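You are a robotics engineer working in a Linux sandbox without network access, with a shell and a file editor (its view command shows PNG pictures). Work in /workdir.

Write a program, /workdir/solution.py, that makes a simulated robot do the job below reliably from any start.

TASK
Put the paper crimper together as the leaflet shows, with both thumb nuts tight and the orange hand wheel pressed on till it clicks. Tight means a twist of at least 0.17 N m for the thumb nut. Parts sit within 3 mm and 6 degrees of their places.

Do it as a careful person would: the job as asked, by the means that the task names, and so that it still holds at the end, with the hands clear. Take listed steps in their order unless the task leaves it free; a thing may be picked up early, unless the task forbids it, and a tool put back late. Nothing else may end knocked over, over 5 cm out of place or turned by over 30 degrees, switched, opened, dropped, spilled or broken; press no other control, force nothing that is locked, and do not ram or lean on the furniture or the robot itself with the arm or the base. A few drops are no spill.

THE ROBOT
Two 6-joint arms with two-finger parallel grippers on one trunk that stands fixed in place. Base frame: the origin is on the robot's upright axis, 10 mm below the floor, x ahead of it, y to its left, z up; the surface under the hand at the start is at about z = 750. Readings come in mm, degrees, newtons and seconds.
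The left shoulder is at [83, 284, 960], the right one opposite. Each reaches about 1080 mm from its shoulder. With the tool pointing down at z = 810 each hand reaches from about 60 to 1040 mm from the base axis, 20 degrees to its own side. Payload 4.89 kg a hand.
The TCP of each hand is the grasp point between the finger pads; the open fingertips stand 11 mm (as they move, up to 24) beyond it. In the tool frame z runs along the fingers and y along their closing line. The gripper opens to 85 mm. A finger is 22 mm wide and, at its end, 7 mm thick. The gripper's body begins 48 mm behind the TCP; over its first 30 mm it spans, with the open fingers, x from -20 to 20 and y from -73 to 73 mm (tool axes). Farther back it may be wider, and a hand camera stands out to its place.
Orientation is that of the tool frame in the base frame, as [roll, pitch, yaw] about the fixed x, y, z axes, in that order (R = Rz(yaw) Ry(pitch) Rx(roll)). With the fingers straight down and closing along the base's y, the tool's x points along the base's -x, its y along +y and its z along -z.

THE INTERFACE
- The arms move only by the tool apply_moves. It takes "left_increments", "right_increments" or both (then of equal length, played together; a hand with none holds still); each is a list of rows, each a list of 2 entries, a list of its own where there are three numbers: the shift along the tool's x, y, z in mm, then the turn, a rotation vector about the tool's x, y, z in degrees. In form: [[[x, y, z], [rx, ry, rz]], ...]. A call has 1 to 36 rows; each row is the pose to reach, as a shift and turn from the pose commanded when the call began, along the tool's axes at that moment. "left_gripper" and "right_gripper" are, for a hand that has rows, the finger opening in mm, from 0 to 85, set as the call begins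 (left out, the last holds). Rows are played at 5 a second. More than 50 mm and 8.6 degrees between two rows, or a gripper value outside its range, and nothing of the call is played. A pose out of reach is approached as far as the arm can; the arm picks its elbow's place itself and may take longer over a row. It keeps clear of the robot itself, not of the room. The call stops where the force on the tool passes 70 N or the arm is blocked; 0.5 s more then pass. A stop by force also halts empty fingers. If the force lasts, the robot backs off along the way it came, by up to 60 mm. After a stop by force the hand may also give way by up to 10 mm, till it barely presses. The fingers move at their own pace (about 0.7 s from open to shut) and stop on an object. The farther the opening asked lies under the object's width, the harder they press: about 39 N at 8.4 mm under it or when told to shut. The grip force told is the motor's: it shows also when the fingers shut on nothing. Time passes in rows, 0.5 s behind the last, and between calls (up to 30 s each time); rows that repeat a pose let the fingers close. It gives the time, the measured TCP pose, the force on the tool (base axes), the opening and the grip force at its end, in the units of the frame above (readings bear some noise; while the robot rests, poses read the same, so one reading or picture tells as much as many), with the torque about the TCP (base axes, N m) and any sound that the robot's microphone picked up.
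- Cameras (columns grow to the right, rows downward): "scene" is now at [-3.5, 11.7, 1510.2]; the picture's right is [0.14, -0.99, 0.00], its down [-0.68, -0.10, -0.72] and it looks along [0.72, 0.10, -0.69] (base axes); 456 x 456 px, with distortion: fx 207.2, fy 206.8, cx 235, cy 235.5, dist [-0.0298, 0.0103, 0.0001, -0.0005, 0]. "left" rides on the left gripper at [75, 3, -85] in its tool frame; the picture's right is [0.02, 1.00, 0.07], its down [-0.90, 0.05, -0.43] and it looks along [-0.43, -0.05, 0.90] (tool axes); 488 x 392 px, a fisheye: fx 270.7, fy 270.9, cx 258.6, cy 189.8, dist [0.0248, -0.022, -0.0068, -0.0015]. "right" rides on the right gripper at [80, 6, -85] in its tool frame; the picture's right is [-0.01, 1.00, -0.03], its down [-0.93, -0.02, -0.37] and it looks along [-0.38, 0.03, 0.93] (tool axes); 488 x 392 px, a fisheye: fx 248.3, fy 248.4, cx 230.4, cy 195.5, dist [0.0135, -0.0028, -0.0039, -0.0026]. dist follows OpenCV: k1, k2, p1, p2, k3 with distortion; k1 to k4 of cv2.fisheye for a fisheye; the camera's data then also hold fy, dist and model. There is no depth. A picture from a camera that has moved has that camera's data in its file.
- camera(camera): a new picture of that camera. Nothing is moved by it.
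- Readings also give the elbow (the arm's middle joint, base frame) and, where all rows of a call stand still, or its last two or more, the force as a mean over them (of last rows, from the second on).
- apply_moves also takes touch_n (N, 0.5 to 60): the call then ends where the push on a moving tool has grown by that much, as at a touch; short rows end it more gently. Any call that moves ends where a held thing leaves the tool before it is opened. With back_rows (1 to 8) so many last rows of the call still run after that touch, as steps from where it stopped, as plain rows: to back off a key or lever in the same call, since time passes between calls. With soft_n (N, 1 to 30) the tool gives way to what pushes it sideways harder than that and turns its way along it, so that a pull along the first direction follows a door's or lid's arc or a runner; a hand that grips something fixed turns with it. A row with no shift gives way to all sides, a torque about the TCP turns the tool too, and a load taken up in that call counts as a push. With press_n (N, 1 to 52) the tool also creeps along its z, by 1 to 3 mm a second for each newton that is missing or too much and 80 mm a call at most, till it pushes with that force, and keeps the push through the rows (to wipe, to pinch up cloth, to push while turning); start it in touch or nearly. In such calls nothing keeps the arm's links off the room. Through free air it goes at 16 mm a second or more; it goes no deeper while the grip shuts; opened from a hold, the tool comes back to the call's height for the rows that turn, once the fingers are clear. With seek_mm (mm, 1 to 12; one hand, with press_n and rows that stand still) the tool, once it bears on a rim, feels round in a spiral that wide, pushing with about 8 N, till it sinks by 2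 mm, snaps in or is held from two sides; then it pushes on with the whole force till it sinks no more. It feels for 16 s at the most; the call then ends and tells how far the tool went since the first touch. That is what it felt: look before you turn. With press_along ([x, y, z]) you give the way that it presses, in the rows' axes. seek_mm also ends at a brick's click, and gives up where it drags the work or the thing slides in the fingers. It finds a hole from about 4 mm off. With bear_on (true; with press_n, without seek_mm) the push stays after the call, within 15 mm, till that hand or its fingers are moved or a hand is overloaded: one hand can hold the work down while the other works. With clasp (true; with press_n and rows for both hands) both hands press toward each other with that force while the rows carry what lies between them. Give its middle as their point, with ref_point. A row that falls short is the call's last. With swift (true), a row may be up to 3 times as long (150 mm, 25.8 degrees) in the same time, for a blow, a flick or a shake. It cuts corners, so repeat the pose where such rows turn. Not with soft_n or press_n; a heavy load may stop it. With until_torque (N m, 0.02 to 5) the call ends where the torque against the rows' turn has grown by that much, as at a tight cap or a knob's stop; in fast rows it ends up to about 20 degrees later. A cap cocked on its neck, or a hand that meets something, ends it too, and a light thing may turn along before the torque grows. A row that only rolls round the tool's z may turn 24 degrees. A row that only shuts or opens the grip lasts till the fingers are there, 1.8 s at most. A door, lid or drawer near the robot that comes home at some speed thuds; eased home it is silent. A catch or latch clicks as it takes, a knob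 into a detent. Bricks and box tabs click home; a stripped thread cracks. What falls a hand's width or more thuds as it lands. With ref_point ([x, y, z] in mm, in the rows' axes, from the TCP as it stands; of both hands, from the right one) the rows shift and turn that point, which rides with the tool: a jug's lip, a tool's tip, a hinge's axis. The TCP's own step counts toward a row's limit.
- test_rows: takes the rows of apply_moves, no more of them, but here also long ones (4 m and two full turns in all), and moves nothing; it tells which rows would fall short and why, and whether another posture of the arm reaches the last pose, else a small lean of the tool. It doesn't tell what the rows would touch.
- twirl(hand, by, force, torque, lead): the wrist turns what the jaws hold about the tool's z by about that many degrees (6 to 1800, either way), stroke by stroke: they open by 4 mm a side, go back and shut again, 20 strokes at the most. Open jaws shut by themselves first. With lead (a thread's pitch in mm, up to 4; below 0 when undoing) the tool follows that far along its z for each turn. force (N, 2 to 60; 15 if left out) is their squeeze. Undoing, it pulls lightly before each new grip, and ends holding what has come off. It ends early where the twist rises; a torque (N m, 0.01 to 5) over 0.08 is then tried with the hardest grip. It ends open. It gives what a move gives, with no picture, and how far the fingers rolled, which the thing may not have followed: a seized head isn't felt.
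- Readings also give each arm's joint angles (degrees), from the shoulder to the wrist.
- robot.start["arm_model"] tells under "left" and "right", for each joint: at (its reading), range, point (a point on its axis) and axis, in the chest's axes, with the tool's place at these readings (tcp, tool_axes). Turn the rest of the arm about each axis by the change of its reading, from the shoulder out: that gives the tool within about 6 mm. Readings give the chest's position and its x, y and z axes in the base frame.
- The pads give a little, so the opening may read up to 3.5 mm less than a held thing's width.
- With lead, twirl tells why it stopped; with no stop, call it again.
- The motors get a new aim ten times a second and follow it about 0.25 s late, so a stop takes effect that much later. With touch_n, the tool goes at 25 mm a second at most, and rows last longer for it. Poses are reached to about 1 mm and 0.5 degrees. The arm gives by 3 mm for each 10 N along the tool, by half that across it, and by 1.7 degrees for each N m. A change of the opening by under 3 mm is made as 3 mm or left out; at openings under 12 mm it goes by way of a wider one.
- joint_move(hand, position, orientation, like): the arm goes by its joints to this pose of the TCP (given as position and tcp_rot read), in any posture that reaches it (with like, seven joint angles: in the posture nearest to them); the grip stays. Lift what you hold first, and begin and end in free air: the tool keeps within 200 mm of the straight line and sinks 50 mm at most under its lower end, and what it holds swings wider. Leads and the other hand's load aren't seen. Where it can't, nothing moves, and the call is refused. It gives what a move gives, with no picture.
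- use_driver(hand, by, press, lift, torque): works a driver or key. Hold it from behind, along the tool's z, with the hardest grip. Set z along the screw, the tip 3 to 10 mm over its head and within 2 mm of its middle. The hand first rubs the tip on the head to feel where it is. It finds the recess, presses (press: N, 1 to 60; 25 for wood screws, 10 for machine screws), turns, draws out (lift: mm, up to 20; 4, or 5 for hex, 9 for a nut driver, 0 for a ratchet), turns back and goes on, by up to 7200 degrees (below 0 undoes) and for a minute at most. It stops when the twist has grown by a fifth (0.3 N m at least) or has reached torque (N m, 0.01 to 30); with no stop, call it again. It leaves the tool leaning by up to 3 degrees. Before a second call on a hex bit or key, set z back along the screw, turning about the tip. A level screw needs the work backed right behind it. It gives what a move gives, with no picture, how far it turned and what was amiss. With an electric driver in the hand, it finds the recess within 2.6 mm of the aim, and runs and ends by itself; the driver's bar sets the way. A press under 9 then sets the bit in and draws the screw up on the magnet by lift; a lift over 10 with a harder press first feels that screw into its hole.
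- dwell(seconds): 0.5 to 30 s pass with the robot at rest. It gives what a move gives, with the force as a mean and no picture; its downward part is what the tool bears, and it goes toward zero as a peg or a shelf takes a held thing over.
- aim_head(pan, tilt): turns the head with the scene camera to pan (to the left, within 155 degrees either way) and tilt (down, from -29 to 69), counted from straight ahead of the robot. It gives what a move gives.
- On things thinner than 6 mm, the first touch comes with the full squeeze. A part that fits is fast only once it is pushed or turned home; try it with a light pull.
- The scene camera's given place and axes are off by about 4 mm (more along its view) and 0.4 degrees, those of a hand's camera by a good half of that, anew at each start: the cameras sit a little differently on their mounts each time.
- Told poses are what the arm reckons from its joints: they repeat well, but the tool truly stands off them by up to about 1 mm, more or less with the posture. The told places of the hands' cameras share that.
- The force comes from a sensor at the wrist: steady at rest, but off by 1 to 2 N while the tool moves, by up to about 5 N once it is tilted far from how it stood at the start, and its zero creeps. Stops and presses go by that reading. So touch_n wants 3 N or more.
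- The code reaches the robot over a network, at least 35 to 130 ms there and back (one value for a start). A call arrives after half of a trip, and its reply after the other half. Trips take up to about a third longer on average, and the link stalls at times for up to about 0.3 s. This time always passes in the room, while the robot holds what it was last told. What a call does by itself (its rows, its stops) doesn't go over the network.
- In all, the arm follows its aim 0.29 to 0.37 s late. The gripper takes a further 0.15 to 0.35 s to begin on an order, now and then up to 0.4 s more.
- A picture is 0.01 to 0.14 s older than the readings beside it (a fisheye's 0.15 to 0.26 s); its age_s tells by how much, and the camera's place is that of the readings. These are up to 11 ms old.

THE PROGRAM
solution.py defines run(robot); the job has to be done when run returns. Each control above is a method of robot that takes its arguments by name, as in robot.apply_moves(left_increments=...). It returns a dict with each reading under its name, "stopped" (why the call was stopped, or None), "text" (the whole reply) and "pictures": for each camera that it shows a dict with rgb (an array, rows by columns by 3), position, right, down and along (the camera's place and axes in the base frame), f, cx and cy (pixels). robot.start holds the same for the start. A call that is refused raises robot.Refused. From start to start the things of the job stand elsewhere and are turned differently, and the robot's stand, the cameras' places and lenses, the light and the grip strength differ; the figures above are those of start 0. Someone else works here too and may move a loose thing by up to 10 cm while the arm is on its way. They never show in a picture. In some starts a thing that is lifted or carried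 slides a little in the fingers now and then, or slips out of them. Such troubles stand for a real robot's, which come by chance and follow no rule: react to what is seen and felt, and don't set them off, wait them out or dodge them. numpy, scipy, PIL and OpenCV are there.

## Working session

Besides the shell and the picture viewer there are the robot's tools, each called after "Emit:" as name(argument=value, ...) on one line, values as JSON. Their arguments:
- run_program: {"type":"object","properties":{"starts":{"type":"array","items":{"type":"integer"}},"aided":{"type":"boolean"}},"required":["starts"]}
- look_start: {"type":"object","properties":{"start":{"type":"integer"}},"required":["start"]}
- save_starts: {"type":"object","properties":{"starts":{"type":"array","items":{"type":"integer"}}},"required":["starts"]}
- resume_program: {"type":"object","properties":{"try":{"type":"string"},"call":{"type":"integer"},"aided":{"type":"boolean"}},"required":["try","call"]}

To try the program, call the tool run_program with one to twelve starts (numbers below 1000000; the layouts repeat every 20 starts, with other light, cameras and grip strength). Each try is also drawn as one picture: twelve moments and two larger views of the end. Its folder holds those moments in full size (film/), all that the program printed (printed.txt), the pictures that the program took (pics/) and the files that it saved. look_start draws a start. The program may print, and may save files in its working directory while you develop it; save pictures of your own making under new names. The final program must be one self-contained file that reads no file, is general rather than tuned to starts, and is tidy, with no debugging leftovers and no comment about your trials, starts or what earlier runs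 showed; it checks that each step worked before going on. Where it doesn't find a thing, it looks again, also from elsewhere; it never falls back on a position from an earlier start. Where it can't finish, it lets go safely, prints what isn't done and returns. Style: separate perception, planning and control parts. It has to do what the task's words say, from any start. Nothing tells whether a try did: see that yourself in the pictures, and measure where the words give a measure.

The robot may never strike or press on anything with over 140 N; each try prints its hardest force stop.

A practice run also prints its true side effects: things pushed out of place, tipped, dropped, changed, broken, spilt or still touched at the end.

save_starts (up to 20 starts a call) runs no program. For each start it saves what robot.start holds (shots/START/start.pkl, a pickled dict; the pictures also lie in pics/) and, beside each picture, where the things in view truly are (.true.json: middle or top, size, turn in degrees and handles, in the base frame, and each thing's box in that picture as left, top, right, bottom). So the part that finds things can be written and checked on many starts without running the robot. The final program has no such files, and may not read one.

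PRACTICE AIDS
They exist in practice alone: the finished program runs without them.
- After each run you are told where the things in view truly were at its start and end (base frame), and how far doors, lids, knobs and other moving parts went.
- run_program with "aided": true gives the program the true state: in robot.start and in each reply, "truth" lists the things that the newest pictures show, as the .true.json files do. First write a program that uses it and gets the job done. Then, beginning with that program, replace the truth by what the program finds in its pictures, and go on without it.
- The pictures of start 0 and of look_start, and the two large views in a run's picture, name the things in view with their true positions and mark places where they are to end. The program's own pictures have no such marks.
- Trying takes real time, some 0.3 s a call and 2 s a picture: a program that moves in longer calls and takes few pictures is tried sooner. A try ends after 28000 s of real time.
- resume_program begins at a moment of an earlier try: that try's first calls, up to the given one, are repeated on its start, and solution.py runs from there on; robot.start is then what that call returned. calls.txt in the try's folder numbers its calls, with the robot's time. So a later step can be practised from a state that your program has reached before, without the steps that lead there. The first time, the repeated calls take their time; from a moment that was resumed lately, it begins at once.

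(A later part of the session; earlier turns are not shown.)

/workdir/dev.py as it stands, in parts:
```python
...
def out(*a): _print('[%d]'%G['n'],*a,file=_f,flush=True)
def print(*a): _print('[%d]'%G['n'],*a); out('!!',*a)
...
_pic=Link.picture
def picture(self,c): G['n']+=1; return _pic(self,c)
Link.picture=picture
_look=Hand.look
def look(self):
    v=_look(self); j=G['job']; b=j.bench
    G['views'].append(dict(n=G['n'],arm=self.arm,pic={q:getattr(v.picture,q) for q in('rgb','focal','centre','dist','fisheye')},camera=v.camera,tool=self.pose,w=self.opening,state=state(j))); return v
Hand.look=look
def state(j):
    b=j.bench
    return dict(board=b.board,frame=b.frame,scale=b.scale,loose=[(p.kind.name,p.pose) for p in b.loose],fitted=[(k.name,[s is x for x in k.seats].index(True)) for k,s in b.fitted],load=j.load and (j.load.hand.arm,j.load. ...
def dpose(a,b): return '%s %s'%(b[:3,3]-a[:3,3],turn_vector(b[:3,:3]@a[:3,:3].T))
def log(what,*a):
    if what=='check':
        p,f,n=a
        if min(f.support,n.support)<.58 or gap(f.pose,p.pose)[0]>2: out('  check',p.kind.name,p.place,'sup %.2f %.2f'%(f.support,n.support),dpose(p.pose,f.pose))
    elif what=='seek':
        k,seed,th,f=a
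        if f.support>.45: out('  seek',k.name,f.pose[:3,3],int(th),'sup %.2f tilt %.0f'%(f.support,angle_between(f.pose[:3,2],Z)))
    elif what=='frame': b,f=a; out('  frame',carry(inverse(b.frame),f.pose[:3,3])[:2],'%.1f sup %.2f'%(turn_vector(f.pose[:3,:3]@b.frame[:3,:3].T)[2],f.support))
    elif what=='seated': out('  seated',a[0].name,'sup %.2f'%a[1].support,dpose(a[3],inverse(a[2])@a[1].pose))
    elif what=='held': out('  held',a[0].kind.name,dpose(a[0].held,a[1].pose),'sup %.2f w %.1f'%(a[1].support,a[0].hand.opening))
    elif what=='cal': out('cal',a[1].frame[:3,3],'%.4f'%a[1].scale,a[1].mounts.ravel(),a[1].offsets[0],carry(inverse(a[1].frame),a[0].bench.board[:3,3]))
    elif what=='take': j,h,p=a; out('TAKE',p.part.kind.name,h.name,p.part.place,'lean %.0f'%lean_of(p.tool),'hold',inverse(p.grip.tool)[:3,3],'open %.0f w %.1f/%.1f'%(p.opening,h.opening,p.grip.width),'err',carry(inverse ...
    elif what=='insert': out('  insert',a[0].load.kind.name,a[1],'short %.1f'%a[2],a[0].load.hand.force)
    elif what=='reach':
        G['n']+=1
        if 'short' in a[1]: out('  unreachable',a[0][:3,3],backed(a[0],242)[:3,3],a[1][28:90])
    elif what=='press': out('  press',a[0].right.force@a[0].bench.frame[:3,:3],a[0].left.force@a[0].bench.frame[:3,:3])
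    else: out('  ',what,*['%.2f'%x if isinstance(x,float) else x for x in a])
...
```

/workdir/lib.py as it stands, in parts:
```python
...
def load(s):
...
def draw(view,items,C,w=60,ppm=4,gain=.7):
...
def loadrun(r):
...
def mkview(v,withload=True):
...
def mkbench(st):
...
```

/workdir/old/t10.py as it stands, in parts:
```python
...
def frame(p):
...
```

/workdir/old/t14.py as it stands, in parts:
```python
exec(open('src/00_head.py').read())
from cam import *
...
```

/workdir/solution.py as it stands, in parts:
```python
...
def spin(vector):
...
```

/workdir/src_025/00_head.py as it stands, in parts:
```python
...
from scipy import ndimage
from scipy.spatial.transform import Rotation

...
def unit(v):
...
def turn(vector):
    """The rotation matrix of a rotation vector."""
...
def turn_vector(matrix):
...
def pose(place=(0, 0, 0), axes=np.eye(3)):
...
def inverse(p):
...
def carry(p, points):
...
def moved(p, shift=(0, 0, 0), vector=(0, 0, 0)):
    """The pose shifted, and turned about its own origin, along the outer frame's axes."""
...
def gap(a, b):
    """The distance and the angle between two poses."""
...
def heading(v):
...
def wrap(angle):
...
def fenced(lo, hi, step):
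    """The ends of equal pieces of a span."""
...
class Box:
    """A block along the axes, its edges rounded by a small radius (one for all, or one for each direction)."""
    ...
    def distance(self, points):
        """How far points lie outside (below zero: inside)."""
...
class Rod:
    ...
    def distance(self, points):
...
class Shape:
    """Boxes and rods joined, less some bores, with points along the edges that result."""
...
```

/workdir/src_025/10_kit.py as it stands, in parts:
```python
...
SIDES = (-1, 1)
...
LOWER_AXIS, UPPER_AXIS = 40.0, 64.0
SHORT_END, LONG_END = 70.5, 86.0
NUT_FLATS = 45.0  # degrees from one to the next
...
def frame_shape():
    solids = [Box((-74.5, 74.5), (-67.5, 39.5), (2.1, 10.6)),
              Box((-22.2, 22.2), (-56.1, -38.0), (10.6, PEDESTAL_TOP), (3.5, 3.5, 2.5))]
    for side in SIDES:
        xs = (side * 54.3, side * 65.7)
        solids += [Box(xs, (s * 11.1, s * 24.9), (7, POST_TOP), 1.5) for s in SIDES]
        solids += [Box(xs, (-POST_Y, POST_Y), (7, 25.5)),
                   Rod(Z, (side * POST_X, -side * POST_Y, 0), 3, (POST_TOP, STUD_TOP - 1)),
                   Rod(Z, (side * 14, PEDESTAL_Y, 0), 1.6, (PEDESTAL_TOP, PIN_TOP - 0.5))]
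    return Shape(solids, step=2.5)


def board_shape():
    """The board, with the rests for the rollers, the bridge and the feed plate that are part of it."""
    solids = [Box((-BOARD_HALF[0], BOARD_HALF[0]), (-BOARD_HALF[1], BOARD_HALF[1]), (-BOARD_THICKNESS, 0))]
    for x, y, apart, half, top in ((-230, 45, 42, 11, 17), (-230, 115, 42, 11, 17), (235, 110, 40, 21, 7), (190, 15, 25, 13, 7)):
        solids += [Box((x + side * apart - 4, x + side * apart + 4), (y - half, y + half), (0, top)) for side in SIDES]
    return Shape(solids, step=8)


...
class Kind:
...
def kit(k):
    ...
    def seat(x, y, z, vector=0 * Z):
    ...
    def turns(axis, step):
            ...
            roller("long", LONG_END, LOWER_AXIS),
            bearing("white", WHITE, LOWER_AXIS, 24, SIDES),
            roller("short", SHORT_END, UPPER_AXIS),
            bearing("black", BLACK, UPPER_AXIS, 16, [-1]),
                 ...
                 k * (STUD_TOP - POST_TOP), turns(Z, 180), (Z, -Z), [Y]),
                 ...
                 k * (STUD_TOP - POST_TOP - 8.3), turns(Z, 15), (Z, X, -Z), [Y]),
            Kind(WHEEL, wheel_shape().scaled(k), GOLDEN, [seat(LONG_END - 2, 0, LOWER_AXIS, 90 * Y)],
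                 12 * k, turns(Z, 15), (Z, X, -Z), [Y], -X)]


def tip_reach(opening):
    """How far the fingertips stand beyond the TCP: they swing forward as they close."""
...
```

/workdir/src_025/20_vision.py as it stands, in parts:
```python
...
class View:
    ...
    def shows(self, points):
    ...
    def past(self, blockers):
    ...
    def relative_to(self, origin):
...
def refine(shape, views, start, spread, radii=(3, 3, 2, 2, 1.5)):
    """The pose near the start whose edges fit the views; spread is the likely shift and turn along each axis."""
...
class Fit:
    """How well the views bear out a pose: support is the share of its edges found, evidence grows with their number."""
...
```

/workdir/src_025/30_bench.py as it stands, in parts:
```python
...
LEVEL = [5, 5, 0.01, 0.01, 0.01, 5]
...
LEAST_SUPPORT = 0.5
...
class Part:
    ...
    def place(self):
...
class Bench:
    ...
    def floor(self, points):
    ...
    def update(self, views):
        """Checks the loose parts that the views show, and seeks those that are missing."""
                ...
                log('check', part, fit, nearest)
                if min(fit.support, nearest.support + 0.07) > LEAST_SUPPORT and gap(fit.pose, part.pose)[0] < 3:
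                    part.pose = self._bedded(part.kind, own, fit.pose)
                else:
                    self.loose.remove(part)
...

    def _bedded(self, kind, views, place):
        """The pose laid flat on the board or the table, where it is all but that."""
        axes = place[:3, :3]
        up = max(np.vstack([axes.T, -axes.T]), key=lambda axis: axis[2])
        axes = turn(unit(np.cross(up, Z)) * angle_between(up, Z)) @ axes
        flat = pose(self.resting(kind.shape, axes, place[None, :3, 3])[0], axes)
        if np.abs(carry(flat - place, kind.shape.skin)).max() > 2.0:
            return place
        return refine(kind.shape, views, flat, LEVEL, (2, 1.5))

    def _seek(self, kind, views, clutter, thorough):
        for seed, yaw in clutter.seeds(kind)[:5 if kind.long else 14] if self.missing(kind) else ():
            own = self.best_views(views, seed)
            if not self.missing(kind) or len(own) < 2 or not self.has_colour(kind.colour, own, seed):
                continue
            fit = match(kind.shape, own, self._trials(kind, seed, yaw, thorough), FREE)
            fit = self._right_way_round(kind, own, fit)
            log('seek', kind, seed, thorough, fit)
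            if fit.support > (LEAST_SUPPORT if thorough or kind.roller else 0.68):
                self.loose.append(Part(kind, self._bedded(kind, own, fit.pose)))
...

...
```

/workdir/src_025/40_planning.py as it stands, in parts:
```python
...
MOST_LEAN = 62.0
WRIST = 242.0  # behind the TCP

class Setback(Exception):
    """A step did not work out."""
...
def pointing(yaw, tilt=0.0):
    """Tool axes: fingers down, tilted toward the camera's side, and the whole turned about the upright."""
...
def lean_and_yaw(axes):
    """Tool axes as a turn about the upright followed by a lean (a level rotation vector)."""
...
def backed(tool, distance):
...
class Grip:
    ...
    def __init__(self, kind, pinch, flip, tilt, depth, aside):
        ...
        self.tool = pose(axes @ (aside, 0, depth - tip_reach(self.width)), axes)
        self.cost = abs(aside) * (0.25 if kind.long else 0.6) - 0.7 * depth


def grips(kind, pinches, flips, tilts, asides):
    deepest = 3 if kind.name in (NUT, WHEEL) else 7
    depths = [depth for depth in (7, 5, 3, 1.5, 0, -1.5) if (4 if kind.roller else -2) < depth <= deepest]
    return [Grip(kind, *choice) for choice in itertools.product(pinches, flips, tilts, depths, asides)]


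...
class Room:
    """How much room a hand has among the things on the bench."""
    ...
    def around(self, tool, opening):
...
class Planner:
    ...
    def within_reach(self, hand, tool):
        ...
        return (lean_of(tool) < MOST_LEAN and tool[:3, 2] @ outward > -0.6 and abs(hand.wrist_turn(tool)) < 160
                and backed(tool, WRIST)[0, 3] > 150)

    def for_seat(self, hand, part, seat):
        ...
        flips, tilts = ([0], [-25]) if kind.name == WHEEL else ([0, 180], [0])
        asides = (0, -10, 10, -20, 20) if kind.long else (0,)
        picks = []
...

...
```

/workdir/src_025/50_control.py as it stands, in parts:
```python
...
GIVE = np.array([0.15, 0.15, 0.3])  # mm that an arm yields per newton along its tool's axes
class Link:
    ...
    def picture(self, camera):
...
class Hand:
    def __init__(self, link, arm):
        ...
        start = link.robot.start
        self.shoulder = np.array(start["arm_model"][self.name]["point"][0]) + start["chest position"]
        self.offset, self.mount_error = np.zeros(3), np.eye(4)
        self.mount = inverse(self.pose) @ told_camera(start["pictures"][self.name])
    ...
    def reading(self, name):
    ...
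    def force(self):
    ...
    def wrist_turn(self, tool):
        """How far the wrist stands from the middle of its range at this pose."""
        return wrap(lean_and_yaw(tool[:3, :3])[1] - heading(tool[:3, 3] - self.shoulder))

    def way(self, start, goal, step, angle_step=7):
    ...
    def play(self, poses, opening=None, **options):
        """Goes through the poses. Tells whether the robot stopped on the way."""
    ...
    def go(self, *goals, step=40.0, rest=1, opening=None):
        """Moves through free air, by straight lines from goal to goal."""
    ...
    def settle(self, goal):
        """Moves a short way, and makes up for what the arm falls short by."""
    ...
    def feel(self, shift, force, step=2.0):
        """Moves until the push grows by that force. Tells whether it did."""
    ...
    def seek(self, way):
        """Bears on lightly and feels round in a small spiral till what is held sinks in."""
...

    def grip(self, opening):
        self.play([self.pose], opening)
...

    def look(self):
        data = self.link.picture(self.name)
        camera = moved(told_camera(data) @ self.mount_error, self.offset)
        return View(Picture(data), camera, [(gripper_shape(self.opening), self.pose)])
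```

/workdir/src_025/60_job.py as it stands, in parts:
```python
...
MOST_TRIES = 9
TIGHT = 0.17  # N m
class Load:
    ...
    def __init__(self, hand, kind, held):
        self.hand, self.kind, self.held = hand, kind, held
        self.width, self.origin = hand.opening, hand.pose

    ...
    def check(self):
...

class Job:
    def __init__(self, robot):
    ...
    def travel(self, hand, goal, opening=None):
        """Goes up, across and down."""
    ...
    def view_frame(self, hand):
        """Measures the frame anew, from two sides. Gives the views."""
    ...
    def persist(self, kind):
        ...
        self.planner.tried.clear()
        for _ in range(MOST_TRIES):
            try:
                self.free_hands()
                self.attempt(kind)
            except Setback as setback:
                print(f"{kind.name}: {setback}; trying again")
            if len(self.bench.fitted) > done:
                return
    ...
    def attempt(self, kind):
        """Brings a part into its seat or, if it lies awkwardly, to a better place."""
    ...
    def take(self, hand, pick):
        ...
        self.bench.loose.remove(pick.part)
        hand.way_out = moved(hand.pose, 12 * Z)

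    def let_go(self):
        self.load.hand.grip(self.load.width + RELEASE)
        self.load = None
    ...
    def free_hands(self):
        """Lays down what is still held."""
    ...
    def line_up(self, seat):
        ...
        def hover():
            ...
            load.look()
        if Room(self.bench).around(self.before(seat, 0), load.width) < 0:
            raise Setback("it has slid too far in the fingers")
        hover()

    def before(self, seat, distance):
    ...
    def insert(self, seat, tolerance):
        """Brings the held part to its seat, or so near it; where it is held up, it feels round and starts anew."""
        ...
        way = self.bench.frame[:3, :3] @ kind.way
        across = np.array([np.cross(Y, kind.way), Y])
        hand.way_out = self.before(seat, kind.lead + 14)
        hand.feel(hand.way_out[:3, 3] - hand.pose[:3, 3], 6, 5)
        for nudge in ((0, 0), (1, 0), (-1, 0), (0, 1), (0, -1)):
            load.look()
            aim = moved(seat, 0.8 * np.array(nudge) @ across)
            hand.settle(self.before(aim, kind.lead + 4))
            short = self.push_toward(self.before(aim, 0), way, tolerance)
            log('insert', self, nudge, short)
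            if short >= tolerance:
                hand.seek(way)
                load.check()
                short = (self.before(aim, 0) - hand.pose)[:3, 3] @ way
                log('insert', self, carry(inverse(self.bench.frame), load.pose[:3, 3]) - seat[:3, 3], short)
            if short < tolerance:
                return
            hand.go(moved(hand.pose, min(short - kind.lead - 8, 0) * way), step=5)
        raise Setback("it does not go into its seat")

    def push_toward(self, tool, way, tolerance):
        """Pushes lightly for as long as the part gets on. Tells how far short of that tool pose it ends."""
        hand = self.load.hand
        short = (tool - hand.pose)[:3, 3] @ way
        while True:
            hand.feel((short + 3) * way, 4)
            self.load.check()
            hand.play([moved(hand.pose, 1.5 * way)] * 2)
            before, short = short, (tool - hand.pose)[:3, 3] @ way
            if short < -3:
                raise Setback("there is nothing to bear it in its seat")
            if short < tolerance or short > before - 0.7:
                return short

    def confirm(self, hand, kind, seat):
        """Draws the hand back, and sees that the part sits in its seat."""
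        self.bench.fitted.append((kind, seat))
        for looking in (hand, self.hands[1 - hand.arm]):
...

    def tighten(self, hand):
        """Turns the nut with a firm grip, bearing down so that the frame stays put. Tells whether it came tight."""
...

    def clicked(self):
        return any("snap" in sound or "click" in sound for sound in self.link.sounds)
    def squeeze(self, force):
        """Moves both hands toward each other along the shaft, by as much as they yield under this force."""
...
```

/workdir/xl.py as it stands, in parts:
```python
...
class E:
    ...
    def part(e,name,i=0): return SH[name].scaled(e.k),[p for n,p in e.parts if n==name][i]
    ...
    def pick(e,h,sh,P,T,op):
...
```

View /workdir/o.png

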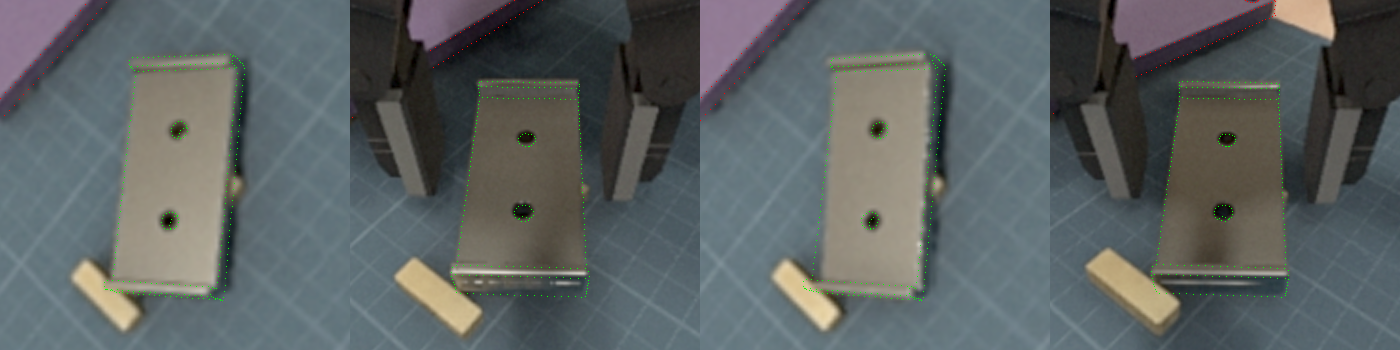

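```bash
cd /workdir && cat > t44.py <<'EOF'
from lib import *
ims=[]
for r in ('025_start2','025_start6'):
  D=loadrun(r); c=[]
  for v in D['views'][18:]:
    b=mkbench(v['state']); view=mkview(v); C=carry(b.board,b.scale*np.array([-188,45,10]))
    if len(b.fitted)>3 and view.shows(C[None])[0]: c.append((np.linalg.norm(view.eye-C)+150*unit(view.eye-C)[2],v['n'],view,b,C))
  c.sort(key=lambda e:e[0])
  for _,n,view,b,C in c[:2]: ims.append(draw(view,[(b.board_shape,b.board)],C,50,7))
cv2.imwrite('o.png',np.hstack(ims)[...,::-1])
# roller heights from truth in board frame
import json
for s in range(20):
    T=json.load(open(glob.glob(f'shots/{s}/pics/*scene*.true.json')[0])); T=T if isinstance(T,list) else T.get('things',T)
    B=[t for t in T if 'board' in t['name']][0]; k=B['size'][0]/660; P=pose([*B['centre'][:2],B['foot_top_z'][0]+12*k],turn(B['yaw']*Z))
    print(s,[(np.round(carry(inverse(P),t['centre'])/k).astype(int).tolist(),int(wrap(t['yaw']-B['yaw']-90)),t.get('tilt')) for t in T if 'roller' in t['name']])
EOF
python t44.py
```

```text
0 [([-222, 43, 15], 0, 90), ([-230, 113, 11], -29, 90)]
1 [([-223, 44, 16], 0, 90), ([-230, 114, 16], 0, 90)]
2 [([-221, 45, 15], 0, 90), ([-240, 128, 11], 150, 90)]
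3 [([-223, 42, 16], 0, 90), ([-231, 113, 12], -147, 90)]Traceback (most recent call last):
  File "/workdir/t44.py", line 15, in <module>
    B=[t for t in T if 'board' in t['name']][0]; k=B['size'][0]/660; P=pose([*B['centre'][:2],B['foot_top_z'][0]+12*k],turn(B['yaw']*Z))
      ~~~~~~~~~~~~~~~~~~~~~~~~~~~~~~~~~~~~~~^^^
IndexError: list index out of range
```

View /workdir/o.png

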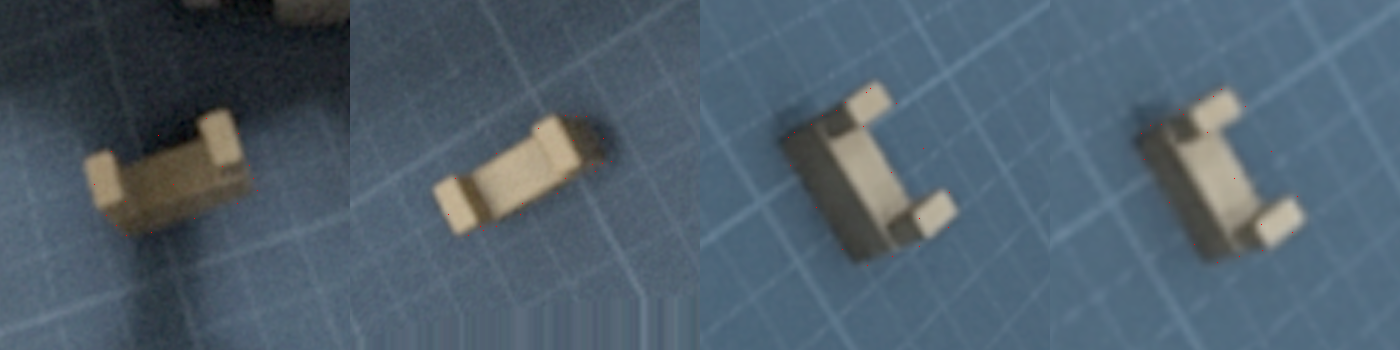

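```bash
cd /workdir && python - <<'EOF'
s=open('src/10_kit.py').read()
a=s.index('    for x, y, apart, half, top in'); b=s.index('    return Shape(solids, step=8)')
s=s[:a]+'''    for side in SIDES:
        for x, y, half in ((235 + 40 * side, 110, 21), (190 + 25 * side, 15, 13)):
            solids.append(Box((x - 4, x + 4), (y - half, y + half), (0, 7)))
        for y in (45, 115):
            xs = (-234 + 42 * side, -226 + 42 * side)
            solids += [Box(xs, (y - 8, y + 8), (0, 9.8))] + [Box(xs, (y + 8 * s, y + 11.5 * s), (0, 17)) for s in SIDES]
'''+s[b:]
open('src/10_kit.py','w').write(s)

s=open('src/30_bench.py').read()
a=s.index('    def _bedded(self'); b=s.index('    def _seek(self')
s=s[:a]+'''    def _bedded(self, kind, views, place):
        """The pose let down onto the board, its rests or the table, where it is all but that."""
        skin = carry(place, kind.shape.skin)
        heights = skin[:, 2] - self.floor(skin)
        local = carry(inverse(self.board), skin)
        for rest in self.board_shape.solids[1:]:
            over = (rest.distance(local * (1, 1, 0) + Z) < -0.3) & (local[:, 2] > rest.hi[2] - 3)
            heights[over] = local[over, 2] - rest.hi[2]
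        level = turn(heading(place[:3, 0]) * Z)[:, :2]
        rises = np.c_[np.ones(len(skin)), np.radians(np.cross(skin - place[:3, 3], Z)) @ level]
        lowest = linprog(X, -rises, heights, bounds=[(None, None), (0, 0) if kind.roller else (-6, 6), (-6, 6)]).x
        rested = moved(place, lowest[0] * Z, level @ lowest[1:])
        change = np.abs(carry(rested, kind.shape.skin) - skin).max()
        log('bed', kind, place, rested, change)
        if change > (4.5 if kind.roller else 2.2) or np.abs(rested[2, :3]).max() < 0.985:
            return place
        return refine(kind.shape, views, rested, LEVEL, (2, 2, 1.5))

'''+s[b:]
# a part that is still there is judged after bedding
s=s.replace('''                if min(fit.support, nearest.support + 0.07) > LEAST_SUPPORT and gap(fit.pose, part.pose)[0] < 3:
                    part.pose = self._bedded(part.kind, own, fit.pose)
''','''                place = self._bedded(part.kind, own, fit.pose)
                if min(fit.support, nearest.support + 0.07) > LEAST_SUPPORT and gap(place, part.pose)[0] < 3:
                    part.pose = place
''')
open('src/30_bench.py','w').write(s)
s=open('src/00_head.py').read()
s=s.replace('from scipy.spatial','from scipy.optimize import linprog\nfrom scipy.spatial')
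open('src/00_head.py','w').write(s)

s=open('src/40_planning.py').read()
s=s.replace('''        self.cost = abs(aside) * (0.25 if kind.long else 0.6) - 0.7 * depth
''','''        bite = depth + kind.shape.solids[0].hi[2]
        self.cost = abs(aside) * (0.25 if kind.long else 0.6) - 0.7 * depth + 3 * max(5 - bite, 0)
''')
s=s.replace('''    depths = [depth for depth in (7, 5, 3, 1.5, 0, -1.5) if (4 if kind.roller else -2) < depth <= deepest]
''','''    shallowest = 5 if kind.roller else 3 - kind.shape.solids[0].hi[2]
    depths = [depth for depth in (7, 5, 3, 1.5, 0, -1.5) if shallowest <= depth <= deepest]
''')
s=s.replace("asides = (0, -10, 10, -20, 20) if kind.long else (0,)","asides = (0, -8, 8, -16, 16, -24, 24) if kind.long else (0,)")
open('src/40_planning.py','w').write(s)

s=open('src/50_control.py').read()
s=s.replace('''        self.shoulder = np.array(start["arm_model"][self.name]["point"][0]) + start["chest position"]
''','''        model = start["arm_model"][self.name]
        self.shoulder = np.add(model["point"][0], start["chest position"])
        self.crank = np.subtract(model["point"][6], model["point"][0]) @ model["axis"][1]  # wrist beside the arm's plane
''')
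s=s.replace('''        return wrap(lean_and_yaw(tool[:3, :3])[1] - heading(tool[:3, 3] - self.shoulder))
''','''        out = (backed(tool, WRIST - 100)[:3, 3] - self.shoulder)[:2]
        plane = heading(out) - math.degrees(math.asin(np.clip(self.crank / np.linalg.norm(out), -1, 1)))
        across = turn(plane * Z)[:, 1] @ tool[:3, :3]
        return -math.degrees(math.atan2(across[0], across[1]))
''')
s=s.replace('''    def grip(self, opening):''','''    def wiggle(self, way, across):
        """Bears on lightly and moves a little to and fro."""
        shifts = 1.8 * np.sin(fenced(0, 2 * np.pi, 0.3))
        self.play([moved(self.pose, shift * across) for shift in [*shifts, 0, 0]],
                  press_n=7, press_along=(way @ self.pose[:3, :3]).tolist())

    def grip(self, opening):''')
open('src/50_control.py','w').write(s)

s=open('src/60_job.py').read()
a=s.index('    def look(self):\n        """A view past the part.'); b=s.index('class Job:')
s=s[:a]+'''    def look(self):
        """A view past the part. Its pose in the fingers is taken anew from it, and has to be much as before."""
        self.check()
        view, shape = self.hand.look(), self.kind.shape
        own = [view.relative_to(self.hand.pose)]
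        fit = Fit(shape, own, refine(shape, own, self.held, [1.5, 0.3, 0.1, 0.2, 0.3, 0.3]))
        log('held', self, fit)
        if fit.support < max(0.5, self.support - 0.17) or gap(fit.pose, self.held)[0] > 1.8:
            raise Setback("it has slid in the fingers")
        self.held, self.support = fit.pose, fit.support
        return view.past([(shape, self.pose)])


'''+s[b:]
s=s.replace("self.width, self.origin = hand.opening, hand.pose","self.width, self.origin, self.support = hand.opening, hand.pose, 0.0")
s=s.replace('''        hand.way_out = moved(hand.pose, 12 * Z)
''','''        hand.way_out = moved(hand.pose, 12 * Z)
        if pick.goal is None:
            self.load.look()
''')
s=s.replace('''        if Room(self.bench).around(self.before(seat, 0), load.width) < 0:
            raise Setback("it has slid too far in the fingers")
        hover()
''','')
a=s.index('        across = np.array([np.cross(Y, kind.way), Y])'); b=s.index('    def confirm(self')
s=s[:a]+'''        hand.way_out = self.before(seat, kind.lead + 14)
        hand.feel(hand.way_out[:3, 3] - hand.pose[:3, 3], 6, 5)
        for _ in range(2):
            load.look()
            hand.settle(self.before(seat, kind.lead + 4))
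            self.push_toward(seat, way, tolerance)
            log('insert', self, '(0, 0)', self.short_of(seat))
            if self.short_of(seat) > max(kind.lead - 4, tolerance) and not kind.roller:
                hand.seek(way)
                log('insert', self, 'seek', self.short_of(seat))
            if self.short_of(seat) > tolerance:
                hand.wiggle(way, np.cross(way, self.bench.frame[:3, 1]))
                log('insert', self, 'wiggle', self.short_of(seat))
            if self.short_of(seat) < -3.5:
                raise Setback("there is nothing to bear it in its seat")
            if self.short_of(seat) < tolerance:
                return
            hand.go(moved(hand.pose, min(self.short_of(seat) - kind.lead - 8, 0) * way), step=5)
        raise Setback("it does not go into its seat")

    def short_of(self, seat):
        """How far the held part has yet to go."""
        self.load.check()
        return (seat - inverse(self.bench.frame) @ self.load.pose)[:3, 3] @ self.load.kind.way

    def push_toward(self, seat, way, tolerance):
        """Pushes lightly for as long as the part gets on."""
        hand, before = self.load.hand, math.inf
        while tolerance < self.short_of(seat) < before - 0.7:
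            before = self.short_of(seat)
            hand.feel((before + 3) * way, 4)
            self.load.check()
            hand.play([moved(hand.pose, 1.5 * way)] * 2)

'''+s[b:]
s=s.replace('''        for _ in range(MOST_TRIES):
            try:
                self.free_hands()
                self.attempt(kind)''','''        for _ in range(MOST_TRIES):
            try:
                if self.load is not None:
                    hand = self.load.hand
                    self.free_hands()
                    self.view_frame(hand)
                self.attempt(kind)''')
open('src/60_job.py','w').write(s)

s=open('dev.py').read()
s=s.replace("'shoulder','offset'","'shoulder','crank','offset'")
s=s.replace("    elif what=='press':","    elif what=='bed':\n        if a[3]>2.2: out('  bed',a[0].name,dpose(a[1],a[2]),'%.1f'%a[3])\n    elif what=='press':")
s=s.replace("def picture(self,c): G['n']+=1; return _pic(self,c)","def picture(self,c):\n    G['n']+=1; r=self.robot.camera(camera=c); G['truth']=r.get('truth'); return r['pictures'][c]")
s=s.replace("w=self.opening,state=state(j))","w=self.opening,state=state(j),truth=G['truth'],joints=self.reading('joint angles'))")
open('dev.py','w').write(s)
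EOF
python mk.py; cat > t45.py <<'EOF'
from lib import *
import lib
def log(what,*a):
    if what=='bed' and a[0].name==want: print('  ',a[0].name,'free z %.1f -> %.1f'%(a[1][2,3],a[2][2,3]),turn_vector(a[2][:3,:3]@a[1][:3,:3].T),'chg %.1f'%a[3])
lib.log=log
for r in range(1,7):
    D=loadrun('025_start%d'%r); V=D['views']; print(r)
    for i,v in enumerate(V):
        if v['state']['load'] and not V[i-1]['state']['load'] and v['state']['load'][1] in('long roller','short roller','bridge','feed plate'):
            want=v['state']['load'][1]; b=mkbench(V[i-2]['state']); b.loose=[p for p in b.loose]; b.missing=lambda k:0
            b.update([mkview(V[i-3]),mkview(V[i-2])])
EOF
python t45.py
```

```text
1
   feed plate free z 762.1 -> 761.2 [ 0.84  0.04 -0.  ] chg 1.4
   long roller free z 765.1 -> 764.1 [-0.71  0.02 -0.  ] chg 1.8
   short roller free z 764.8 -> 764.1 [-0.38  0.01 -0.  ] chg 1.2
   bridge free z 760.0 -> 759.8 [0.07 0.19 0.  ] chg 0.4
2
   feed plate free z 758.8 -> 759.3 [-0.69  1.02 -0.  ] chg 0.8
   long roller free z 763.8 -> 762.6 [-0.74 -0.01  0.  ] chg 2.0
   short roller free z 759.5 -> 758.9 [ 0.14 -0.08  0.  ] chg 0.8
   bridge free z 758.2 -> 758.4 [ 0.21  0.24 -0.  ] chg 0.5
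3
   feed plate free z 768.6 -> 768.7 [ 0.73  0.65 -0.  ] chg 0.8
   long roller free z 772.5 -> 771.6 [-0.58  0.02  0.  ] chg 1.6
   short roller free z 767.8 -> 767.8 [-0.28 -0.16 -0.  ] chg 0.4
   bridge free z 765.7 -> 765.5 [ 0.1  -0.28  0.  ] chg 0.6
4
   feed plate free z 770.3 -> 770.9 [ 0.16  0.6  -0.  ] chg 0.9
   long roller free z 776.4 -> 773.8 [-1.49 -0.05  0.  ] chg 4.3
   short roller free z 771.0 -> 770.0 [ 0.64 -0.45 -0.  ] chg 1.9
   bridge free z 769.6 -> 769.5 [ 0.32 -0.05 -0.  ] chg 0.6
5
   feed plate free z 769.8 -> 769.2 [1.3  0.39 0.  ] chg 1.5
   long roller free z 770.0 -> 768.2 [-1.34  0.02 -0.  ] chg 3.4
   short roller free z 774.1 -> 772.2 [-1.47  0.03 -0.  ] chg 3.7
   short roller free z 768.8 -> 768.2 [-1.02  0.03  0.  ] chg 1.8
   bridge free z 768.5 -> 767.7 [ 0.6  -0.26  0.  ] chg 1.7
6
   feed plate free z 762.0 -> 761.2 [-3.25  0.46 -0.  ] chg 2.9
   long roller free z 766.0 -> 764.7 [-0.96  0.07 -0.  ] chg 2.5
   short roller free z 760.9 -> 760.8 [-0.43 -0.52 -0.  ] chg 0.9
   bridge free z 760.2 -> 760.2 [-0.    0.15 -0.  ] chg 0.1
```

```bash
cd /workdir && python - <<'EOF'
s=open('src/30_bench.py').read()
s=s.replace("change > (4.5 if kind.roller else 2.2)","change > 2 + 0.045 * kind.shape.reach")
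open('src/30_bench.py','w').write(s)
s=open('src/40_planning.py').read()
s=s.replace("WRIST = 242.0  # behind the TCP","WRIST = 142.0  # behind the TCP").replace("backed(tool, WRIST)[0, 3] > 150","backed(tool, WRIST + 100)[0, 3] > 150")
open('src/40_planning.py','w').write(s)
s=open('src/50_control.py').read()
s=s.replace("backed(tool, WRIST - 100)","backed(tool, WRIST)")
open('src/50_control.py','w').write(s)
s=open('src/10_kit.py').read()
s=s.replace("seat(LONG_END - 2, 0","seat(LONG_END - 1, 0").replace("                 12 * k, turns(Z, 15)","                 11 * k, turns(Z, 15)")
open('src/10_kit.py','w').write(s)
s=open('src/60_job.py').read()
s=s.replace("if self.short_of(seat) < -3.5:","if self.short_of(seat) < -2 - tolerance:")
a=s.index('    def tighten(self, hand):'); b=s.index('    def clicked(self):')
s=s[:a]+'''    def square_up(self, hand):
        """Turns the open fingers square to the nut's flats, where they hold best: there it is narrowest."""
        start, opening = moved(hand.pose, vector=(60 - hand.wrist_turn(hand.pose)) * Z), hand.opening
        shares, widths = np.arange(5) / 5, []
        for share in shares:
            hand.go(start @ spin(share * NUT_FLATS * Z), rest=2)
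            hand.grip(0)
            widths.append(hand.opening)
            hand.grip(opening)
        share = np.angle(-np.exp(2j * np.pi * shares) @ widths) / (2 * np.pi) % 1
        log('flats', widths, share)
        hand.settle(start @ spin(share * NUT_FLATS * Z))

    def tighten(self, hand):
        """Turns the nut with a firm grip, bearing down so that the frame stays put. Tells whether it came tight."""
        self.square_up(hand)
        idle, opening, twists = hand.reading("moment")[2], hand.opening, [0.0, 0.0]
        hand.grip(0)
        hand.play([moved(hand.pose, -20 * GIVE[2] * share * Z) for share in (0.3, 0.7, 1, 1)])
        most = 0.0
        while most < 1.9 * TIGHT and len(twists) < 17:
            hand.play([hand.pose @ spin(angle * Z) for angle in (1.5, 3, 3)])
            twists.append(hand.reading("moment")[2] - idle)
            most = max(most, min(twists[-2:]))
        log('twist', np.round(twists[2:], 2).tolist(), hand.opening, hand.force[2])
        hand.play([moved(hand.pose, 20 * GIVE[2] * Z)] * 2)
        hand.grip(opening)
        return most > 1.45 * TIGHT

    def press_wheel_on(self, seat):
        """Presses the wheel on with the right hand while the left fingertips back the shaft's other end."""
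        self.set_fingertips(self.left, -SHORT_END)
        self.link.sounds.clear()
        self.insert(seat, self.load.kind.lead - 5)
        self.press_till_click()
        self.let_go()
        if not self.clicked():
            self.set_fingertips(self.right, LONG_END + 12)
            self.press_till_click()

    def set_fingertips(self, hand, x):
        """Brings the shut fingertips against what is about at this place on the long roller's axis."""
        frame = self.bench.frame
        inward = hand.side * frame[:3, 0]
        end = frame @ pose(self.bench.scale * np.array([x, 0, LOWER_AXIS]), pointing(90 + 90 * hand.side, 60))
        self.travel(hand, moved(end, -12 * inward) @ pose((-11, 0, -tip_reach(0))), 0)
        hand.way_out = moved(hand.pose, -10 * inward)
        hand.feel(16 * inward, 3, 1)

    def press_till_click(self):
        def apart():
            return gap(self.left.pose, self.right.pose)[0]

        idle, start, pushed = self.right.force, apart(), 0.0
        for _ in range(24):
            if self.clicked() or pushed > 54 or apart() < start - 12:
                break
            self.squeeze(5)
            pushed = (self.right.force - idle) @ self.bench.frame[:3, 0]
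            log('press', self)
        log('pressed', float(pushed), start - apart())
        self.squeeze(-pushed - 3)

'''+s[b:]
open('src/60_job.py','w').write(s)
EOF
python mk.py; python -m pyflakes solution.py 2>/dev/null | head; sed -i 's/if .LAY. not in l and f(r.lean (\\d+).)<5/if "'"LAY"'" not in l and ('"'wheel'"' in l or f(r'"'"'lean (\\d+)'"'"')<5)/; s/"LAY"/'"'LAY'"'/; s/\\|  press\\|/\\|  press \\|heard: snap\\|/' rep.sh; ./rep.sh 025_start6
```

```text
=== runs/025_start6 09:59:48
[243] TAKE short roller left [728.8 76.9 760.8] lean 15 hold [-20. 0. 18.8] open 32 w 22.9/23.1 err [ 0.7 0.3 -0.2]
[314] insert black bearing (0, 0) short 15.5 [0.6 0.5 2.2]
[315] insert black bearing [ 0.2 -0.1 0.2] short 0.2 [0.2 0.4 0.3]
[396] twist [0.0, 0.0, 0.17, 0.06, 0.1, 0.04, 0.19, 0.37, 0.24, 0.56] 23.10 15.80
[413] lies 0.22 0.07 0.01
[413] !! thumb nut: it is not between the fingers; trying again
[419] !! thumb nut: it is not where it was; trying again
[464] twist [0.0, 0.0, -0.04, 0.03, 0.16, 0.18, 0.03, 0.08, 0.0, 0.49, 0.13, 0.1, 0.42] 24.70 10.20
[472] frame [-1.7 1.7] 0.0 sup 0.85
[515] seated hand wheel sup 0.79 [1.5 0.1 0. ] [-0. -0.3 -0. ]
```

Emit:
run_program(starts=[7,8,9], aided=true)

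```text
start 7: the program ran to its end; ended at 1292 s after 579 calls; force stops 0; side effects: none; picture: runs/026_start7/film.png
truly, at the start (base frame, mm): brass bearing middle [457.0, 243.0, 757.0], turned 120.0 degrees; brass bearing middle [388.0, -97.0, 757.0], turned 105.0 degrees; white bearing middle [374.0, 85.0, 762.0], turned -112.0 degrees; white bearing middle [602.0, -28.0, 762.0], turned 14.0 degrees; black bearing middle [579.0, 89.0, 758.0], turned 3.0 degrees; black bearing middle [342.0, -20.0, 758.0], turned -102.0 degrees; long roller middle [524.0, 215.0, 763.0], turned 10.0 degrees; short roller middle [628.0, 189.0, 762.0], turned -145.0 degrees; crimper bridge middle [606.0, -269.0, 761.0], turned -81.0 degrees; feed plate middle [506.0, -213.0, 763.0], turned 111.0 degrees; hand wheel middle [533.0, -276.0, 760.0], turned -62.0 degrees; thumb nut middle [611.0, -130.0, 757.0], turned 62.0 degrees; thumb nut middle [407.0, -326.0, 757.0], turned 11.0 degrees; leaflet middle [781.0, 40.0, 871.0], turned -86.0 degrees; crimper frame middle [520.0, -26.0, 799.0], turned -91.0 degrees; blue project board middle [495.0, -25.0, 753.0], turned -91.0 degrees
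truly, at the end (base frame, mm): white bearing middle [528.0, -83.0, 802.0], turned -108.0 degrees; black bearing middle [528.0, -83.0, 821.0], turned -108.0 degrees; long roller middle [544.0, -35.0, 789.0], turned -18.0 degrees; crimper bridge middle [547.0, -26.0, 834.0], turned 72.0 degrees; feed plate middle [535.0, -15.0, 779.0], turned -112.0 degrees; hand wheel middle [520.0, -106.0, 789.0], turned 162.0 degrees; thumb nut middle [581.0, 25.0, 845.0], turned 146.0 degrees; thumb nut middle [511.0, -77.0, 844.0], turned 68.0 degrees; crimper frame middle [533.0, -22.0, 799.0], turned -108.0 degrees; blue project board middle [495.0, -25.0, 753.0], turned -91.0 degrees

start 8: the program ran to its end; ended at 1676 s after 991 calls; force stops 0; side effects: none; picture: runs/026_start8/film.png
truly, at the start (base frame, mm): brass bearing middle [512.0, 290.0, 751.0], turned -50.0 degrees; brass bearing middle [454.0, 42.0, 751.0], turned -136.0 degrees; white bearing middle [669.0, 4.0, 756.0], turned -78.0 degrees; white bearing middle [700.0, 148.0, 756.0], turned 3.0 degrees; black bearing middle [438.0, -95.0, 752.0], turned -129.0 degrees; black bearing middle [383.0, 276.0, 747.0], turned -98.0 degrees; long roller middle [592.0, 217.0, 759.0], turned 3.0 degrees; short roller middle [659.0, 227.0, 759.0], turned 3.0 degrees; crimper bridge middle [675.0, -243.0, 755.0], turned -109.0 degrees; feed plate middle [581.0, -196.0, 756.0], turned 96.0 degrees; hand wheel middle [597.0, -310.0, 754.0], turned 65.0 degrees; thumb nut middle [467.0, -232.0, 751.0], turned -133.0 degrees; thumb nut middle [511.0, -214.0, 751.0], turned -135.0 degrees; leaflet middle [852.0, -87.0, 865.0], turned -85.0 degrees; crimper frame middle [585.0, 1.0, 792.0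], turned -87.0 degrees; blue project board middle [560.0, 0.0, 746.0], turned -87.0 degrees
truly, at the end (base frame, mm): brass bearing middle [597.0, -50.0, 776.0], turned -84.0 degrees; brass bearing middle [586.0, 66.0, 776.0], turned -84.0 degrees; white bearing middle [598.0, -50.0, 794.0], turned -84.0 degrees; white bearing middle [586.0, 65.0, 794.0], turned 96.0 degrees; black bearing middle [598.0, -50.0, 813.0], turned -84.0 degrees; black bearing middle [428.0, 221.0, 752.0], turned -87.0 degrees; long roller middle [593.0, 1.0, 782.0], turned 6.0 degrees; short roller middle [592.0, 10.0, 808.0], turned 13.0 degrees; crimper bridge middle [675.0, -243.0, 755.0], turned -109.0 degrees; feed plate middle [547.0, 3.0, 794.0], turned 95.0 degrees; hand wheel middle [597.0, -310.0, 754.0], turned 65.0 degrees; thumb nut middle [467.0, -232.0, 751.0], turned -133.0 degrees; thumb nut middle [511.0, -214.0, 751.0], turned -135.0 degrees; crimper frame middle [578.0, 6.0, 792.0], turned -84.0 degrees; blue project board middle [560.0, 0.0, 746.0], turned -87.0 degrees
[216] white bearing: it does not go into its seat; trying again
[274] white bearing: it does not go into its seat; trying again
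[323] white bearing: it does not go into its seat; trying again
[378] white bearing: it does not go into its seat; trying again
[429] white bearing: it does not go into its seat; trying again
[643] black bearing: it does not go into its seat; trying again
[690] black bearing: it does not go into its seat; trying again
[736] black bearing: it does not go into its seat; trying again
[789] black bearing: it does not go into its seat; trying again
[839] black bearing: it does not go into its seat; trying again
[885] black bearing: it does not go into its seat; trying again
[933] black bearing: it does not go into its seat; trying again
[983] black bearing: it does not go into its seat; trying again
[983] Not finished: the black bearing could not be fitted. Still to be fitted: black bearing, bridge, thumb nut, thumb nut, hand wheel.

start 9: the program ran to its end; ended at 1425 s after 623 calls; force stops 0; side effects: none; picture: runs/026_start9/film.png
truly, at the start (base frame, mm): brass bearing middle [459.0, 100.0, 764.0], turned 52.0 degrees; brass bearing middle [505.0, 210.0, 764.0], turned -58.0 degrees; white bearing middle [540.0, -106.0, 769.0], turned -178.0 degrees; white bearing middle [421.0, 150.0, 769.0], turned 44.0 degrees; black bearing middle [473.0, 296.0, 765.0], turned 102.0 degrees; black bearing middle [354.0, 46.0, 754.0], turned 20.0 degrees; long roller middle [575.0, 234.0, 772.0], turned 1.0 degrees; short roller middle [643.0, 243.0, 772.0], turned -179.0 degrees; crimper bridge middle [648.0, -223.0, 768.0], turned 118.0 degrees; feed plate middle [559.0, -185.0, 769.0], turned 84.0 degrees; hand wheel middle [477.0, -258.0, 767.0], turned 60.0 degrees; thumb nut middle [477.0, -19.0, 764.0], turned 167.0 degrees; thumb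 nut middle [451.0, -127.0, 764.0], turned -122.0 degrees; leaflet middle [831.0, -59.0, 878.0], turned -93.0 degrees; crimper frame middle [561.0, 16.0, 805.0], turned -89.0 degrees; blue project board middle [536.0, 16.0, 759.0], turned -89.0 degrees
truly, at the end (base frame, mm): brass bearing middle [575.0, 78.0, 789.0], turned -90.0 degrees; white bearing middle [576.0, -39.0, 808.0], turned 91.0 degrees; white bearing middle [575.0, 78.0, 808.0], turned 91.0 degrees; black bearing middle [576.0, -39.0, 827.0], turned -89.0 degrees; long roller middle [575.0, 11.0, 795.0], turned 0.0 degrees; crimper bridge middle [576.0, 20.0, 839.0], turned -89.0 degrees; feed plate middle [563.0, 18.0, 785.0], turned 90.0 degrees; hand wheel middle [576.0, -64.0, 795.0], turned 0.0 degrees; thumb nut middle [592.0, 78.0, 850.0], turned -59.0 degrees; thumb nut middle [558.0, -39.0, 850.0], turned 96.0 degrees; crimper frame middle [562.0, 19.0, 805.0], turned -89.0 degrees; blue project board middle [536.0, 16.0, 759.0], turned -89.0 degrees
```

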